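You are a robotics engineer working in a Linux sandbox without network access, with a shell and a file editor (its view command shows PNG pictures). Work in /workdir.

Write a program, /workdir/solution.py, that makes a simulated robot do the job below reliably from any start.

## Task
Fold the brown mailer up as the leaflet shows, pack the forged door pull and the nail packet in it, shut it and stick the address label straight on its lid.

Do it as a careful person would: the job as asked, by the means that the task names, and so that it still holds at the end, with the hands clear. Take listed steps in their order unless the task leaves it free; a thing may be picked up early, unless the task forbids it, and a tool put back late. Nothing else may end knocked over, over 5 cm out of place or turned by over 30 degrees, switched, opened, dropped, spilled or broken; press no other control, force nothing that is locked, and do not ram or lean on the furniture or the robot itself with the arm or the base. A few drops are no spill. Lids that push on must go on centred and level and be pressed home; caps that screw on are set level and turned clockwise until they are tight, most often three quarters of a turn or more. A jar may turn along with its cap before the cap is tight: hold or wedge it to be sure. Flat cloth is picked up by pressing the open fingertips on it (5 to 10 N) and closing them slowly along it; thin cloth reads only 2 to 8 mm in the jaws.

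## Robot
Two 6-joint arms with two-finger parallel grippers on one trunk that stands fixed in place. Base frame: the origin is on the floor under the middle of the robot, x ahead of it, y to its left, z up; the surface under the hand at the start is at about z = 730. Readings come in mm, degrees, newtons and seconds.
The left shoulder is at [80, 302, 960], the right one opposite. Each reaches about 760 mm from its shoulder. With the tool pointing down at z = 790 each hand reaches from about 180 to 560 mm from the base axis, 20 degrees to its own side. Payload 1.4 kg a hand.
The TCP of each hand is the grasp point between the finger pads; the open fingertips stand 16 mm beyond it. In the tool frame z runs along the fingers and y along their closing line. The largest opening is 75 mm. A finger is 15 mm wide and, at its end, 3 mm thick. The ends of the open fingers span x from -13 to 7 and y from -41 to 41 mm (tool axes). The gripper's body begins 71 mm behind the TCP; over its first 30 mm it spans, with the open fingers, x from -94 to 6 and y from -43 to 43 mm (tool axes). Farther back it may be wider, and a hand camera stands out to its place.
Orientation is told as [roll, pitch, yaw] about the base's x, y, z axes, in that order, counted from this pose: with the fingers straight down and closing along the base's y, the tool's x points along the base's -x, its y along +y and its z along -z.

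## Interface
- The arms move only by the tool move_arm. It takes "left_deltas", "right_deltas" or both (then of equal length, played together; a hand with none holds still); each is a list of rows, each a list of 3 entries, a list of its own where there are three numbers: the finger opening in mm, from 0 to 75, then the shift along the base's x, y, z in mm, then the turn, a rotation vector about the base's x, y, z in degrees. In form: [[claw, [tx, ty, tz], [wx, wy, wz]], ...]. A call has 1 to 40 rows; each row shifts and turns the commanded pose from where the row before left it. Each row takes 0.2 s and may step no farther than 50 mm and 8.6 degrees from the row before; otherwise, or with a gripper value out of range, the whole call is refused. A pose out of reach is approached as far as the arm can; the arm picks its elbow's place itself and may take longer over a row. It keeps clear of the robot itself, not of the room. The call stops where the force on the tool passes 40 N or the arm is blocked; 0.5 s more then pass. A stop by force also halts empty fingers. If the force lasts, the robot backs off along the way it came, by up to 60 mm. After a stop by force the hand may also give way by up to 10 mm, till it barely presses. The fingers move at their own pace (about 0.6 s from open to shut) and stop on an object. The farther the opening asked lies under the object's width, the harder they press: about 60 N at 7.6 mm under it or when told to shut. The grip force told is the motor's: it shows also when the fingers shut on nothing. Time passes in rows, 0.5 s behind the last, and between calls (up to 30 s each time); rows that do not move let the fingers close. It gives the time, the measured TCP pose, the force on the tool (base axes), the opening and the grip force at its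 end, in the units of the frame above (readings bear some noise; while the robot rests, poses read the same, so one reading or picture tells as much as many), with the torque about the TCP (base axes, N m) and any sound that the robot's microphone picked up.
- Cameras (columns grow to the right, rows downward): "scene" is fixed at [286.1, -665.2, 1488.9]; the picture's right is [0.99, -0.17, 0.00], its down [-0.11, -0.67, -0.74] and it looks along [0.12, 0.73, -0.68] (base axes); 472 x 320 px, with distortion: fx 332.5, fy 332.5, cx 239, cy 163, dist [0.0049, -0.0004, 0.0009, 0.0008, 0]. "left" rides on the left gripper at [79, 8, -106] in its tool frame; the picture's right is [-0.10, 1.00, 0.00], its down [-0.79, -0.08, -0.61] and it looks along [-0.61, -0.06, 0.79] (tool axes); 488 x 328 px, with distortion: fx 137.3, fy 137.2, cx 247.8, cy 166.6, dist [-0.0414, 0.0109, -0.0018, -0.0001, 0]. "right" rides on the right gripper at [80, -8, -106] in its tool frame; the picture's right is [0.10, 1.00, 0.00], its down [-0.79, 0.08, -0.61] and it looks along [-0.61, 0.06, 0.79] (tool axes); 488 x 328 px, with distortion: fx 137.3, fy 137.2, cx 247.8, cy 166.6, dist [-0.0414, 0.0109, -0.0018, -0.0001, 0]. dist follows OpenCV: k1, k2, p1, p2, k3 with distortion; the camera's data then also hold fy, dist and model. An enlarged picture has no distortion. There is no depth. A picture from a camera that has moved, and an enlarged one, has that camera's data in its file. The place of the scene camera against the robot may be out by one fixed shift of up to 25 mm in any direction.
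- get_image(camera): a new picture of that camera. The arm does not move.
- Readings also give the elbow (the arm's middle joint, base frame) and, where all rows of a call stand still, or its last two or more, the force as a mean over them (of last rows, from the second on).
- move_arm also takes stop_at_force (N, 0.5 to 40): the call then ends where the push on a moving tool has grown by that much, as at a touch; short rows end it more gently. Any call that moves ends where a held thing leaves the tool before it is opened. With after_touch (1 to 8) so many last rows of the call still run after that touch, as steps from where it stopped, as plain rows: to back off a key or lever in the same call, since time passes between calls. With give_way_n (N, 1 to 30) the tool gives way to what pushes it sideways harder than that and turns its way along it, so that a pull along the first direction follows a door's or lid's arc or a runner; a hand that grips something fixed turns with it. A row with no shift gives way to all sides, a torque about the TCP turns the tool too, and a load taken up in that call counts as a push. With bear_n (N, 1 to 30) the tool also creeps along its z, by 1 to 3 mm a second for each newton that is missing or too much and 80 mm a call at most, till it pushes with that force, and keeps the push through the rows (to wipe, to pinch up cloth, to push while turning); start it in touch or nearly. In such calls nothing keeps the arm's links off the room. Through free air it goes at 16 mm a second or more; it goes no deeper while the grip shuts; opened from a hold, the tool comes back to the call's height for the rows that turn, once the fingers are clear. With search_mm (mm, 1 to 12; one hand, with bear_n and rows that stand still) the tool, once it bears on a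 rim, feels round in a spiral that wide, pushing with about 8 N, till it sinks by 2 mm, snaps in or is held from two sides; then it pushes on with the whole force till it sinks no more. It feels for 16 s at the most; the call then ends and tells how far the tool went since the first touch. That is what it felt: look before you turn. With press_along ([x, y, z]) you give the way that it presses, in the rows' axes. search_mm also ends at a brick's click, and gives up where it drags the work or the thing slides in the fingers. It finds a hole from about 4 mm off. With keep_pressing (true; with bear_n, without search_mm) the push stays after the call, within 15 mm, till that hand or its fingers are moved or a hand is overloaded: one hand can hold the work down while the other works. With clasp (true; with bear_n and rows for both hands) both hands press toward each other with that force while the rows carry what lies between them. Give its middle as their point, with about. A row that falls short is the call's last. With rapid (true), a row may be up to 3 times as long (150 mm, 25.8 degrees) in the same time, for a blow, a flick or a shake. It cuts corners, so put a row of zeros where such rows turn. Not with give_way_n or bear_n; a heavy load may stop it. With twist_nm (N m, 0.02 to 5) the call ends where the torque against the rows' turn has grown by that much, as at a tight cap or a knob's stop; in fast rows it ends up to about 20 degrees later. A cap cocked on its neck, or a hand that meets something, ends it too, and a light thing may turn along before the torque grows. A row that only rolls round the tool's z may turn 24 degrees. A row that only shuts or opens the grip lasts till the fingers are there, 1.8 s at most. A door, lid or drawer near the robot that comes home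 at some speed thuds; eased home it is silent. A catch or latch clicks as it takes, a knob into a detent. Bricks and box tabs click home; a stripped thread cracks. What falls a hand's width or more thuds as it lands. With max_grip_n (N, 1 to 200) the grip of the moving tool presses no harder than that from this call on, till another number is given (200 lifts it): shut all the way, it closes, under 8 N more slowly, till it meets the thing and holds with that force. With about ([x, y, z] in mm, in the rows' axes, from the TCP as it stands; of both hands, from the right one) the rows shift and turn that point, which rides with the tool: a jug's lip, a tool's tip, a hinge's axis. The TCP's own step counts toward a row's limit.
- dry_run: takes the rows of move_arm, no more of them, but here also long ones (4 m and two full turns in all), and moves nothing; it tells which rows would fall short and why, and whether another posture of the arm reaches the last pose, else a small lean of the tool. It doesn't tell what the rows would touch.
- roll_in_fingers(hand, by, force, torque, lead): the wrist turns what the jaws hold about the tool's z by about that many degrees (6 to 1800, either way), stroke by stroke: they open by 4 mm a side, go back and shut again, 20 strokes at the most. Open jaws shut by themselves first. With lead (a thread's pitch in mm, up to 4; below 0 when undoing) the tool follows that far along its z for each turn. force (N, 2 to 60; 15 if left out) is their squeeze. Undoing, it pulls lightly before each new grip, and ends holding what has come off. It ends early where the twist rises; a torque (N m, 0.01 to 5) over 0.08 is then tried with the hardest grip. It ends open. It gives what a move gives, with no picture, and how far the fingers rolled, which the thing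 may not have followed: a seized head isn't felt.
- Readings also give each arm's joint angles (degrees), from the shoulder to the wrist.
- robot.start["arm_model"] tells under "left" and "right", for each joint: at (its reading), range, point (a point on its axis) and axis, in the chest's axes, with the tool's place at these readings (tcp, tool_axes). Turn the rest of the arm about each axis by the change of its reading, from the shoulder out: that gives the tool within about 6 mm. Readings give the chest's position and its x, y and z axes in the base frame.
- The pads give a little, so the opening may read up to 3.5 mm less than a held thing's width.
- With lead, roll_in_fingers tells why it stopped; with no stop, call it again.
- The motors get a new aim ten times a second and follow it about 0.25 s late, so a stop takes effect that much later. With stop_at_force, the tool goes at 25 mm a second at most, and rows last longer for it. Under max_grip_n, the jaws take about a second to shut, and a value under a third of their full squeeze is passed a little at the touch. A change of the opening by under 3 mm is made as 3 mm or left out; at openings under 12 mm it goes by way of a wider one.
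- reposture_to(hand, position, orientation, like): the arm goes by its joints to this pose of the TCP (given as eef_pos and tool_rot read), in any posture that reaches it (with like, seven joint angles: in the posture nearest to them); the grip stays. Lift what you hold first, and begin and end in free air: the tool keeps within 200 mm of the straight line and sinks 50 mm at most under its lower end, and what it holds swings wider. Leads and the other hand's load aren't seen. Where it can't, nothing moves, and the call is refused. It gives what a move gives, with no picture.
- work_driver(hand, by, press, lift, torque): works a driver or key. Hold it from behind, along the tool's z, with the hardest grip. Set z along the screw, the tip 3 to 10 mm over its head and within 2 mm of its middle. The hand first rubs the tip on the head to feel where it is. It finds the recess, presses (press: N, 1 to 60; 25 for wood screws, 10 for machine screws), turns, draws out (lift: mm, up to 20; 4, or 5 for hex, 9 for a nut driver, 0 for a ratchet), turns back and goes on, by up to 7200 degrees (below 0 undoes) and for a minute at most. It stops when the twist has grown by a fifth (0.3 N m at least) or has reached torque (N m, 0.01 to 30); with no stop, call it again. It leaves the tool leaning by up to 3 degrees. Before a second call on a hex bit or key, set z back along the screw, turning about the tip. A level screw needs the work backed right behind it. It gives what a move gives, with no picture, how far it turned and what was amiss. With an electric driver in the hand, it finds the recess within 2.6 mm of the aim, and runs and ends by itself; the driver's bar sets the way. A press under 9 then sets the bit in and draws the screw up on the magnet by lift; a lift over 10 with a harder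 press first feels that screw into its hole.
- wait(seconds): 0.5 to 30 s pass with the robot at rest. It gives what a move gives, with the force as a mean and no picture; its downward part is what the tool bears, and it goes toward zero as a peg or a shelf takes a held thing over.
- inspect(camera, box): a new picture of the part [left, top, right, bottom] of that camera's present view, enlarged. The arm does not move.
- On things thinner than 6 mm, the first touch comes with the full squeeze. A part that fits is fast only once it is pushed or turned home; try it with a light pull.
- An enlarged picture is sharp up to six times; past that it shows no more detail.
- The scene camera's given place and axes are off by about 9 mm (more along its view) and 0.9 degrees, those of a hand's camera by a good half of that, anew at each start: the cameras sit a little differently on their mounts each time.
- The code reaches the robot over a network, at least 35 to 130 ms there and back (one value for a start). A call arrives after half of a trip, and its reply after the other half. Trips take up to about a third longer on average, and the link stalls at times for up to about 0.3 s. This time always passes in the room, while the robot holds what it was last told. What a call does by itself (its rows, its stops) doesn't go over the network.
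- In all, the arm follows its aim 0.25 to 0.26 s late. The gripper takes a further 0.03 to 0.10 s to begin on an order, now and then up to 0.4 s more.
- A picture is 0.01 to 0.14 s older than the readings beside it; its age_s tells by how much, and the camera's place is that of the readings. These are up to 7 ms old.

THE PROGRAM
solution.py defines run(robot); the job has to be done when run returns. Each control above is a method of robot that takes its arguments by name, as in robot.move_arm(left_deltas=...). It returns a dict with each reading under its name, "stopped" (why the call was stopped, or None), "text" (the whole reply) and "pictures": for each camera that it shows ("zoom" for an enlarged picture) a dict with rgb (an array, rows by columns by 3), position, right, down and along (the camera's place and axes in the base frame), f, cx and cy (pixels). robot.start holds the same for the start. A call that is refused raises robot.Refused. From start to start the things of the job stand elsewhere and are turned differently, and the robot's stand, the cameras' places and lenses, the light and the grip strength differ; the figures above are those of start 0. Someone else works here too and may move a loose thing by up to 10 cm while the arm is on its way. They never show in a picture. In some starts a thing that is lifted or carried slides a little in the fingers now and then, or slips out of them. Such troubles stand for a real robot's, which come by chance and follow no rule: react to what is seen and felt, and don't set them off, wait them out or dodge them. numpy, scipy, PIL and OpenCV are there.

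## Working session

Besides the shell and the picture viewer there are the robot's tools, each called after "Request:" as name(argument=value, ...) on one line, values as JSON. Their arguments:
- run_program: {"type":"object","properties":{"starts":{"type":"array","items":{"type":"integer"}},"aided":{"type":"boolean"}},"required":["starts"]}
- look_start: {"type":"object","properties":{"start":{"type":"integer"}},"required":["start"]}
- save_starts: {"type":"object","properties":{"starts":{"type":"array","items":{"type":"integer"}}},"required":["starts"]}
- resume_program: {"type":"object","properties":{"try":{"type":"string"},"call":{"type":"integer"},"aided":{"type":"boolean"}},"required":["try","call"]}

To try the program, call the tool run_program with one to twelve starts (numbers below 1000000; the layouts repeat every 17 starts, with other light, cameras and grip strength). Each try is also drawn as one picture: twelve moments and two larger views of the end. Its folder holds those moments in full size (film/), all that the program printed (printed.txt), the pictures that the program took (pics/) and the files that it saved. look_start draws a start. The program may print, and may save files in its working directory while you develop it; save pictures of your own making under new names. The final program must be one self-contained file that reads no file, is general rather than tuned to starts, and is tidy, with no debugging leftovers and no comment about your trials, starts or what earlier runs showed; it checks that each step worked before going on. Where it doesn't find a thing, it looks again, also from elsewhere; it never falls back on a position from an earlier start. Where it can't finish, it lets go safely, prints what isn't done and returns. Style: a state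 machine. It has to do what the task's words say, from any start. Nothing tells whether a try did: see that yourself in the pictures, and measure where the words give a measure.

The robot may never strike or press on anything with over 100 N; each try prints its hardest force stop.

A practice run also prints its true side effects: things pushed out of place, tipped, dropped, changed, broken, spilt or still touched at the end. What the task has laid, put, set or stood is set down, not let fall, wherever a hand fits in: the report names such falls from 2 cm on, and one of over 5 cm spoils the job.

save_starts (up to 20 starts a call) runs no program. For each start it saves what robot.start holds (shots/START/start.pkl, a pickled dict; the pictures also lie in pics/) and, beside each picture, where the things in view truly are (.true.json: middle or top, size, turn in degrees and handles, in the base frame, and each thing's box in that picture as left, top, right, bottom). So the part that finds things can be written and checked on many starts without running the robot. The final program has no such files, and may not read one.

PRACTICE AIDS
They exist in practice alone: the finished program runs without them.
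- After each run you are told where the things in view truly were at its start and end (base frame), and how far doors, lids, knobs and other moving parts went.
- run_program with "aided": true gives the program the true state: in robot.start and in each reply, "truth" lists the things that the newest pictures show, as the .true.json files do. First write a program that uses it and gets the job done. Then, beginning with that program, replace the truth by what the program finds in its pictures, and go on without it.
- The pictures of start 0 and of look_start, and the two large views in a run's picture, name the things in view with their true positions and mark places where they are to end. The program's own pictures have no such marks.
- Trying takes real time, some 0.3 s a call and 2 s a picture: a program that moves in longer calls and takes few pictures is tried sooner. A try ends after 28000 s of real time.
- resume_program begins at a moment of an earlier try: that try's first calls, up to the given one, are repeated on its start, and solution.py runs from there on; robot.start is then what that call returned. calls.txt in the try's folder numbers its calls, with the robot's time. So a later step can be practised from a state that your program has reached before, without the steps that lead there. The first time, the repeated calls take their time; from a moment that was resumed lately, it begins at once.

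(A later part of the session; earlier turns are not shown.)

View /workdir/v/m.png

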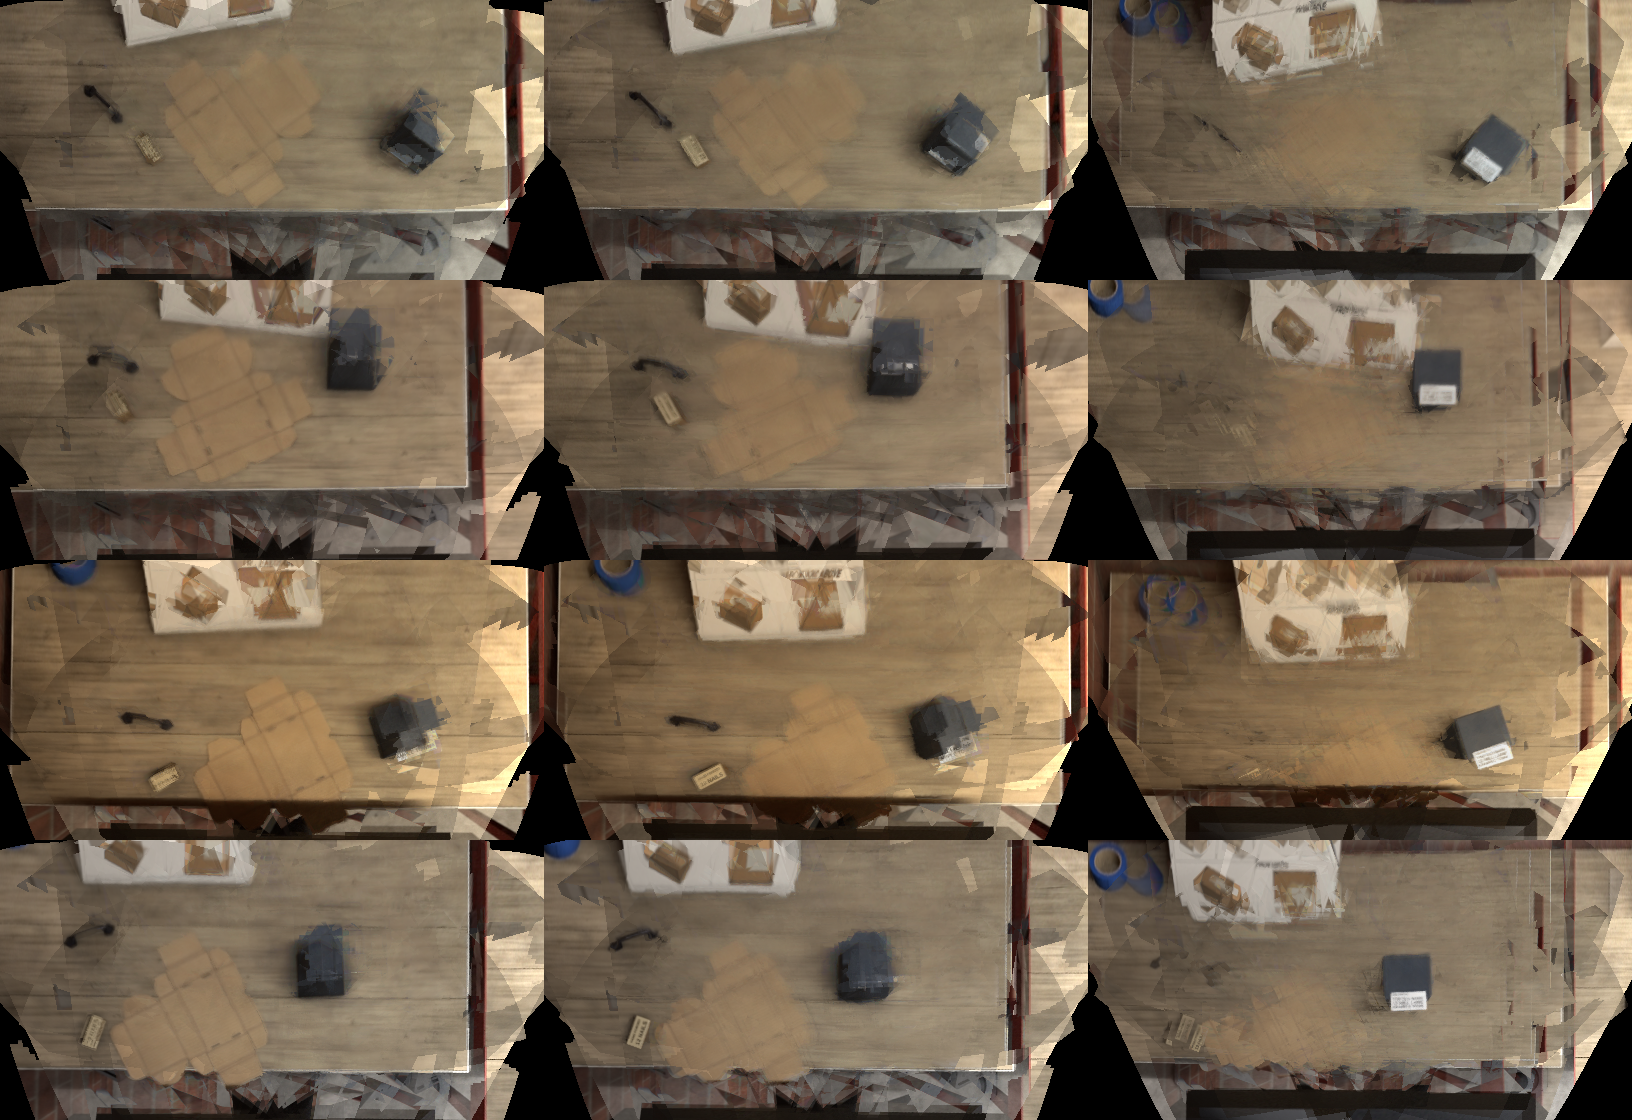

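```bash
cd /workdir && ls && ls src dev old && wc -l src/* dev/*.py && cat b
```

```text
b
dev
mk
mont.py
old
pics
pv
rect.py
runs
shots
solution.py
src
start0
v
dev:
base.py
cal.py
cal1.py
clear.py
e1.py
e10.py
e2.py
e3.py
e4.py
e5.py
e6.py
e7.py
e8.py
e9.py
env.py
flat.py
fr.py
g1.py
g2.py
g3.py
h.py
kin.py
lay.py
mock.py
mock2.py
poses.py
t1.py
t2.py
t3.py
t4.py
t5.py
t6.py
t7.py
x_job.py
x_job_ok.py
x_job_old1.py
x_job_old2.py
x_survey.py
y1.py

old:
a_math.py
b_arm.py
c_rig.py
d_mailer.py
h.py

src:
a_math.py
b_arm.py
c_rig.py
d_mailer.py
e_view.py
f_fit.py
g_eyes.py
   139 src/a_math.py
   118 src/b_arm.py
   153 src/c_rig.py
    91 src/d_mailer.py
    58 src/e_view.py
   149 src/f_fit.py
   146 src/g_eyes.py
    89 dev/base.py
    18 dev/cal.py
    51 dev/cal1.py
    34 dev/clear.py
    11 dev/e1.py
    18 dev/e10.py
    11 dev/e2.py
    13 dev/e3.py
    26 dev/e4.py
    14 dev/e5.py
    30 dev/e6.py
    41 dev/e7.py
    14 dev/e8.py
    11 dev/e9.py
    35 dev/env.py
    55 dev/flat.py
    52 dev/fr.py
    23 dev/g1.py
    16 dev/g2.py
    24 dev/g3.py
    54 dev/h.py
    30 dev/kin.py
    30 dev/lay.py
    36 dev/mock.py
    50 dev/mock2.py
    56 dev/poses.py
    19 dev/t1.py
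     9 dev/t2.py
    16 dev/t3.py
    31 dev/t4.py
    24 dev/t5.py
    41 dev/t6.py
    41 dev/t7.py
   360 dev/x_job.py
   360 dev/x_job_ok.py
   189 dev/x_job_old1.py
   200 dev/x_job_old2.py
    17 dev/x_survey.py
     7 dev/y1.py
  3010 total
#!/bin/bash
# ./b [RUN CALL] ; env STOP=state, JOB=files of the job (default src/[x-z]*.py)
cd /workdir; cat src/[a-w]*.py > solution.py; J0=$(wc -l < solution.py); cat ${JOB:-src/[x-z]*.py} >> solution.py; J1=$(wc -l < solution.py); cat dev/h.py >> solution.py
if [ -n "$1" ]; then echo "RESUME=('$1',$2)" >> solution.py; else echo "RESUME=None" >> solution.py; fi
echo "STOP='$STOP'; JOB0=$J0; JOB1=$((J1+1))" >> solution.py; python3 -m pyflakes solution.py 2>/dev/null | head; python3 -c "import ast;ast.parse(open('solution.py').read())"
```

```bash
cd /workdir && cat src/a_math.py src/b_arm.py src/c_rig.py
```

```text
from collections import namedtuple

import cv2
import numpy as np
from scipy import ndimage
from scipy.spatial import cKDTree
from scipy.spatial.transform import Rotation

TABLE = 730.0
HANDS = ('left', 'right')
OTHER = {'left': 'right', 'right': 'left'}
SIDE = {'left': 1, 'right': -1}
UP = np.array([0.0, 0.0, 1.0])
DOWN = np.diag([-1.0, 1.0, -1.0])
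ZERO = np.zeros(3)


class Trouble(Exception):
    """A step did not go as it should."""


def vec(*values):
    return np.array(values, float)


def norm(v):
    return np.sqrt(dot(v, v))


def dot(a, b):
    return np.einsum('...i,...i->...', a, b)


def unit(v):
    return v / np.maximum(norm(v), 1e-9)[..., None]


def apply(R, v):
    return np.einsum('...ij,...j->...i', R, v)


def inverse(R):
    return np.swapaxes(R, -1, -2)


def sin(degrees):
    return np.sin(np.radians(degrees))


def cos(degrees):
    return np.cos(np.radians(degrees))


def tan(degrees):
    return np.tan(np.radians(degrees))


def wrap(degrees):
    return (degrees + 180.0) % 360.0 - 180.0


def azimuth(v):
    return np.degrees(np.arctan2(v[..., 1], v[..., 0]))


def grid(*axes):
    """Every combination of the values given, one to a row."""
    return np.stack(np.meshgrid(*axes, indexing='ij'), -1).reshape(-1, len(axes)).astype(float)


def span(reach, step):
    return step * np.arange(-(reach // step), reach // step + 1)


def about(axis, degrees):
    """Rotation matrices about one unit axis."""
    K = np.cross(np.eye(3), axis)
    degrees = np.asarray(degrees, float)[..., None, None]
    return np.eye(3) + sin(degrees) * K + (1 - cos(degrees)) * (K @ K)


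def turn(rotvec):
    """Rotation matrices of rotation vectors in degrees."""
    rotvec = np.asarray(rotvec, float)
    return Rotation.from_rotvec(rotvec.reshape(-1, 3), degrees=True).as_matrix().reshape(*rotvec.shape, 3)


def turn_of(R):
    """Rotation vectors, in degrees, of rotation matrices."""
    return Rotation.from_matrix(R.reshape(-1, 3, 3)).as_rotvec(degrees=True).reshape(R.shape[:-1])


def Rx(degrees):
    return about((1, 0, 0), degrees)


def Ry(degrees):
    return about((0, 1, 0), degrees)


def Rz(degrees):
    return about(UP, degrees)


class Goal(namedtuple('Goal', 'p R claw tip push')):
    """A pose for one hand: the tool point `tip` at p, with the tool's axes R, pushing with `push` newtons."""

    def shifted(self, shift):
        return self._replace(p=self.p + shift)

    def tcp(self):
        return self.p - self.R @ self.tip


class Place:
    """A frame on the table. With mirror = -1 its x axis is reversed, so one plan serves both sides."""

    def __init__(self, xy, yaw, mirror=1):
        self.xy, self.yaw, self.mirror = vec(*xy[:2]), wrap(yaw), mirror
        self.origin = vec(*self.xy, TABLE)
        self.axes = Rz(yaw) * [mirror, 1, 1]

    def world(self, points):
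        return np.asarray(points, float) @ self.axes.T + self.origin

    def local(self, points):
        return (np.asarray(points, float) - self.origin) @ self.axes

    def goal(self, at, lean=(0, 0), cam=0, claw=0, finger=(0, 0), push=ZERO):
        """Fingertips at `at`, the wrist leaning toward +x and +y by `lean` degrees, the camera side toward
        the azimuth `cam`. With `finger`, the tip of the finger on that side is placed, not the middle."""
        R = self.axes @ Rx(-lean[1]) @ Ry(lean[0]) @ Rz(cam - 180) @ DOWN * [1, self.mirror, 1]
        which = np.sign(np.round(R[:, 1] @ self.axes @ vec(*finger, 0), 6))
        return Goal(self.world(at), R, claw, vec(1, which * claw / 2, 16), self.axes @ vec(*push))

    def swung(self, goal, point, axis, degrees):
        """A goal turned about a line that is given in this frame."""
        R, pivot = about(self.axes @ vec(*axis), degrees * self.mirror), self.world(point)
        return goal._replace(p=pivot + R @ (goal.p - pivot), R=R @ goal.R, push=R @ goal.push)


# ---------------------------------------------------------------- arms

JOINTS = [0, 1, 3, 4, 5, 6]
JOINT_STIFFNESS = vec(250, 300, 300, 30, 25, 9)     # of the motors, N m per radian
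FLEX = vec(0.05, 0.05, 0.15, 0.35, 0.35, 0.35)      # behind the encoders, degrees per N m
# An arm's errors: joint offsets, sag under its weight, play, and the shift and turn of its root and its camera.
OFFSET, SAG, PLAY, ROOT, MOUNT = (slice(first, first + 6) for first in range(0, 30, 6))
USUAL_ERRORS = np.r_[0, -1, 0.5, 0.2, -0.3, -0.3, 0, 0.08, 0.12, 0.36, 0.11, 0.1, 0, 0, 0, 0.08, 0.06, 0.7,
                     9, 0, -1, 0, -0.1, 0, np.zeros(6)]
ERROR_SPREAD = np.r_[0.9, 0.9, 0.9, 2.2, 2.2, 2.2, 0.01, 0.05, 0.1, 0.15, 0.15, 0.2, 0.01, 0.01, 0.01, 0.1, 0.1, 0.4,
                     7, 6, 3, 0.15, 0.15, 0.4, 5, 5, 5, 0.5, 0.5, 0.5]
# Balls that cover the gripper: centre in the tool frame, radius, and the side to which they open.
GRIPPER = vec(*[(*ball, side) for side in (1, -1) for ball in (
    (1, 0, 12, 5), (-5, 0, -6, 12), (-15, 0, -28, 20), (-30, 0, -52, 24), (-70, 0, -56, 18))],
    *[(x, y, -84, 15, 0) for x in (-8, -44, -80) for y in (29, -29)],
    (-43, 0, -115, 32, 0), (35, 0, -125, 10, 0), (86, 0, -122, 19, 0))
RADII = np.r_[GRIPPER[:, 3], 34, 33, 50, 33, 26]


class Arm:
    """Kinematics of one arm, and the map between its readings and where it truly is. All of it takes batches."""

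    def __init__(self, start, hand):
        model = start['arm_model'][hand]
        chest, origin = np.array(start['chest axes']).T, np.array(start['chest position'])
        self.q0 = np.array(model['at'])[JOINTS]
        self.range = np.array(model['range'])[JOINTS]
        self.points = np.array(model['point'])[JOINTS] @ chest.T + origin
        self.axes = unit(np.array(model['axis'])[JOINTS] @ chest.T)
        self.p0 = chest @ model['tcp'] + origin
        self.R0 = turn(turn_of(chest @ np.array(model['tool_axes']).T))
        P, A = self.points, self.axes
        wrist = P[4] + A[4] * ((P[5] - P[4]) @ A[4])
        self.shoulder = P[0]
        self.lengths = norm((P[1] - P[0])[:2]), norm(P[2] - P[1]), norm(P[3] - P[2]), norm(wrist - P[3])
        self.wrist = self.R0.T @ (wrist - self.p0)
        self.zero = np.zeros(6)
        self.zero = self.q0 - self.solve(self.p0, self.R0)[0]
        self.errors = USUAL_ERRORS.copy()

    def forward(self, q):
        """TCP, tool axes, joint axes and points on them."""
        R, t, axes, points = np.broadcast_to(np.eye(3), (*q.shape[:-1], 3, 3)), ZERO, [], []
        for k, (axis, point) in enumerate(zip(self.axes, self.points)):
            axes.append(R @ axis)
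            points.append(R @ point + t)
            R = R @ about(axis, q[..., k] - self.q0[k])
            t = points[-1] - R @ point
        return R @ self.p0 + t, R @ self.R0, np.stack(axes, -2), np.stack(points, -2)

    def solve(self, p, R):
        """Joint angles, and the room that is left to the nearest limit in about degrees."""
        r0, l1, l2, l3 = self.lengths
        sense = np.sign(self.axes[0, 2])
        wrist = p + R @ self.wrist
        out = unit((wrist - self.shoulder) * [1, 1, 0])
        z = R[..., 2]
        side = np.arcsin(np.clip(dot(z, np.cross(UP, out)), -1, 1))
        pitch = np.arctan2(dot(z, out), z[..., 2]) % (2 * np.pi)
        s, c = np.sin(pitch)[..., None], np.cos(pitch)[..., None]
        across = s * UP - c * out
        reach = wrist - l3 * (s * out + c * UP) - vec(*self.shoulder[:2], self.points[1, 2]) - r0 * out
        length = np.minimum(norm(reach), l1 + l2 - 1e-6)
        bend = np.arccos(np.clip((length ** 2 - l1 ** 2 - l2 ** 2) / (2 * l1 * l2), -1, 1))
        lift = np.arctan2(dot(reach, out), reach[..., 2]) - np.arcsin(np.minimum(l2 * np.sin(bend) / length, 1))
        roll = np.arctan2(dot(R[..., 1], across), -dot(R[..., 0], across))
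        q = self.zero + np.degrees(np.stack([sense * np.radians(azimuth(out)), lift, bend, pitch - lift - bend,
                                             -sense * side, sense * roll], -1))
        return q, np.minimum(self.room(q), 0.7 * (l1 + l2 - norm(reach)))

    def room(self, q):
        return np.minimum(q - self.range[:, 0], self.range[:, 1] - q).min(-1)

    def cover(self, q, claw):
        """Centres of the balls that cover the gripper, the wrist and the forearm's end."""
        p, R, _, P = self.forward(q)
        wrist, knuckle = p + R @ self.wrist, P[..., 3, :]
        back = unit(P[..., 2, :] - knuckle)
        links = [wrist, wrist + 70 * unit(P[..., 4, :] - wrist), *[knuckle + k * back for k in (-9, 70, 130)]]
        gripper = GRIPPER[:, :3] + GRIPPER[:, 4:] * vec(0, claw / 2, 0)
        return np.concatenate([p[..., None, :] + gripper @ inverse(R), np.stack(links, -2)], -2)

    def torques(self, q, load=ZERO):
        """Joint torques from the arm's weight and from a load at the TCP."""
        p, R, A, P = self.forward(q)
        masses = [(1, 1.3, P[..., 1:3, :].mean(-2)), (2, 1.0, P[..., 2:4, :].mean(-2)), (3, 0.45, P[..., 4, :]),
                  (4, 0.4, P[..., 5, :]), (5, 0.6, p + R @ vec(-43, 0, -90))]
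        weight = sum(dot(A, np.cross(centre[..., None, :] - P, -9.81e-3 * mass * UP)) * (np.arange(6) <= link)
                     for link, mass, centre in masses)
        return weight, dot(A, np.cross(p[..., None, :] - P, load / 1000))

    def bent(self, q, errors, load=ZERO):
        """The true joint angles at these readings."""
        weight, extra = self.torques(q, load)
        return (q + errors[..., OFFSET] + errors[..., SAG] * weight + FLEX * extra
                + errors[..., PLAY] * np.tanh((weight + extra) / 0.03))

    def truly(self, q, errors, load=ZERO):
        """Where the tool truly is at these readings."""
        p, R = self.forward(self.bent(q, errors, load))[:2]
        swing, middle = turn(errors[..., ROOT][..., 3:]), vec(380, 0, TABLE)
        return apply(swing, p - middle) + middle + errors[..., ROOT][..., :3], swing @ R

    def reading(self, goal):
        """The pose to command for a goal."""
        p, R = goal.tcp(), goal.R
        for _ in range(4):
            q, room = self.solve(p, R)
            if room < -15:
                raise Trouble('a pose is out of reach')
            ideal = self.forward(q)[0]
            got, axes = self.truly(q, self.errors)
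            p, R = goal.tcp() + ideal - got, goal.R @ axes.T @ R
        _, _, A, P = self.forward(q)
        give = np.degrees(dot(A, np.cross(p + R @ goal.tip - P, goal.push / 1000)) / JOINT_STIFFNESS)
        return p + np.radians(give) @ np.cross(A, p - P), turn(give @ A) @ R


# ---------------------------------------------------------------- moving

class Rig:
    """Both arms, moved by goals. `obstacles` holds the points that free moves keep clear of."""

    def __init__(self, robot):
        self.robot, self.state = robot, robot.start
        self.arms = {h: Arm(robot.start, h) for h in HANDS}
        self.command = {h: self.read(h) for h in HANDS}
        self.claw = {h: float(np.clip(round(self.width(h)), 0, 75)) for h in HANDS}
        self.goal = {h: Goal(*self.pose(h), self.claw[h], ZERO, ZERO) for h in HANDS}
        self.obstacles = cKDTree([ZERO])
        self.clicks = 0

    def read(self, hand):
        angles = Rotation.from_euler('xyz', self.state[hand + '_tool_rot'], degrees=True)
        return vec(*self.state[hand + '_eef_pos']), angles.as_matrix() @ DOWN

    def joints(self, hand):
        return self.arms[hand].solve(*self.read(hand))[0]

    def pose(self, hand, load=ZERO):
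        arm = self.arms[hand]
        return arm.truly(self.joints(hand), arm.errors, load)

    def tip(self, hand):
        p, R = self.pose(hand)
        return p + R @ self.goal[hand].tip

    def force(self, hand):
        return vec(*self.state[hand + '_wrist_force'])

    def width(self, hand):
        return self.state[hand + '_gripper_width']

    def balls(self, hand):
        arm = self.arms[hand]
        return arm.cover(arm.bent(self.joints(hand), arm.errors), self.width(hand))

    def call(self, control, **arguments):
        self.state = getattr(self.robot, control)(**arguments)
        self.clicks += 'click' in self.state.get('heard', '')

    def play(self, paths, speed, spin, **options):
        """Plays a list of (TCP, axes, opening), as the arm reads them, for each hand named."""
        now, rows, poses = dict(self.command), {h: [] for h in paths}, {h: [] for h in paths}
        for i in range(max(map(len, paths.values()))):
            ends = {h: path[min(i, len(path) - 1)] for h, path in paths.items()}
            steps = {h: (p - now[h][0], turn_of(R @ now[h][1].T)) for h, (p, R, _) in ends.items()}
            count = int(max(max(norm(d) / speed, norm(w) / spin) for d, w in steps.values())) + 1
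            for h, (d, w) in steps.items():
                rows[h] += [[float(ends[h][2]), (d / count).tolist(), (w / count).tolist()]] * count
                poses[h] += [(now[h][0] + d * t, turn(w * t) @ now[h][1]) for t in np.arange(1, count + 1) / count]
                now[h] = ends[h][:2]
        for first in range(0, len(next(iter(rows.values()))), 40):
            part = slice(first, first + 40)
            self.call('move_arm', **{h + '_deltas': rows[h][part] for h in paths}, **options)
            for h in paths:
                self.command[h], self.claw[h] = poses[h][part][-1], rows[h][part][-1][0]
            short = [f'{key}: {self.state[key]}' for key in self.state if 'out of reach' in key]
            if self.state['stopped'] or short:
                self.command.update({h: self.read(h) for h in paths})
                raise Trouble(self.state['stopped'] or short[0])

    def move(self, paths, speed=30, spin=7, **options):
        """Plays a list of goals for each hand named; speed and spin are mm and degrees a row."""
        readings = {h: [(*self.arms[h].reading(g), g.claw) for g in path] for h, path in paths.items()}
        self.goal.update({h: path[-1] for h, path in paths.items()})
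        self.play(readings, speed, spin, **options)

    def go(self, hand, *goals, **options):
        self.move({hand: list(goals)}, **options)

    def gaps(self, hand, q, claw):
        """What is left beyond the margins to the joints' limits, the things, the table, the trunk and the other arm."""
        arm, other = self.arms[hand], OTHER[hand]
        read, true = arm.cover(q, claw), arm.cover(arm.bent(q, arm.errors), claw)
        near = np.minimum(norm(true[:, :, None] - self.balls(other)),
                          norm(read[:, :, None] - self.arms[other].cover(self.joints(other), self.width(other))))
        gaps = [self.obstacles.query(true, distance_upper_bound=120)[0].clip(0, 120) - 20, true[..., 2] - TABLE - 20,
                np.maximum(read[..., 0] - 180, read[..., 2] - 970), norm((read - arm.shoulder)[..., :2]) - 70,
                (near - RADII).min(-1) - 15]
        return np.stack([arm.room(q) - 6, *[(gap - RADII).min(-1) for gap in gaps]], -1)

    def route(self, hand, start, end, claw):
        """Joint angles between which straight moves are free. Margins are let off near a tight start or end."""
        ends = np.stack([start, end])
        least = self.gaps(hand, ends, claw) - 1.5

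        def clear(q):
            away = norm(q[:, None] - ends)[..., None]
            return (self.gaps(hand, q, claw) >= np.minimum(0, (least + 0.4 * away).min(1))).all(-1)

        def free(a, b):
            return all(clear(np.linspace(a, b, int(abs(b - a).max() / step) + 2)).all() for step in (12, 1.5))

        if free(start, end):
            return [start, end]
        chance = np.random.default_rng(0)
        for spread in (1, 2):
            along = chance.uniform(-0.3, 1.3, (500, 1)).clip(0, 1)
            vias = start + along * (end - start) + spread * chance.random((500, 1)) * chance.normal(0, 20, (500, 6))
            vias = vias[clear(vias)]
            reached = [], []
            for via in vias[np.argsort(norm(vias - start) + norm(vias - end))]:
                first, last = free(start, via), free(via, end)
                if first and last:
                    return [start, via, end]
                if first or last:
                    for other in sorted(reached[int(first)], key=lambda q: norm(q - via))[:2]:
                        if free(via, other):
                            return [start, via, other, end] if first else [start, other, via, end]
                    reached[int(last)].append(via)
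        raise Trouble(f'no free way for the {hand} hand')

    def travel(self, hand, goal):
        """Goes to a goal by a way that keeps clear of everything."""
        arm = self.arms[hand]
        end, room = arm.solve(*arm.reading(goal))
        if room < 0:
            raise Trouble(f'a pose is out of the {hand} hand\'s reach')
        corners = self.route(hand, self.joints(hand), end, max(goal.claw, self.width(hand)))
        path = []
        for a, b in zip(corners, corners[1:]):
            q = np.linspace(a, b, 120)
            p, R = arm.forward(q)[:2]
            rows = np.maximum(norm(np.diff(p, axis=0)) / 40, norm(turn_of(R[1:] @ inverse(R[:-1]))) / 7.5).cumsum()
            marks = np.searchsorted(rows, np.linspace(0, rows[-1], int(rows[-1]) + 2)[1:] - 1e-9) + 1
            path += [(p[k], R[k], goal.claw) for k in [*marks, *marks[-1:][:b is not end]]]
        self.goal[hand] = goal
        self.play({hand: path}, 49, 8.5)

    def follow(self, paths, speed=6, limit=18, every=2, again=0):
        """Plays paths against a load: after every few goals, the aim is moved by what the tips still lack."""
        bias = {h: ZERO for h in paths}
        count = max(map(len, paths.values()))
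        for first in [*range(0, count, every), *[count] * again]:
            part = {h: path[first:first + every] or path[-1:] for h, path in paths.items()}
            self.move({h: [g.shifted(bias[h]) for g in goals] for h, goals in part.items()}, speed)
            for h, goals in part.items():
                total = bias[h] + 0.8 * (goals[-1].p - self.tip(h))
                bias[h] = total * min(1, limit / max(norm(total), 1e-6))

    def grip(self, hand, claw):
        self.goal[hand] = self.goal[hand]._replace(claw=claw)
        self.claw[hand] = claw
        self.call('move_arm', **{hand + '_deltas': [[float(claw), [0, 0, 0], [0, 0, 0]]] * 2})
        return self.width(hand)

    def wait(self, seconds):
        self.call('wait', seconds=seconds)
```

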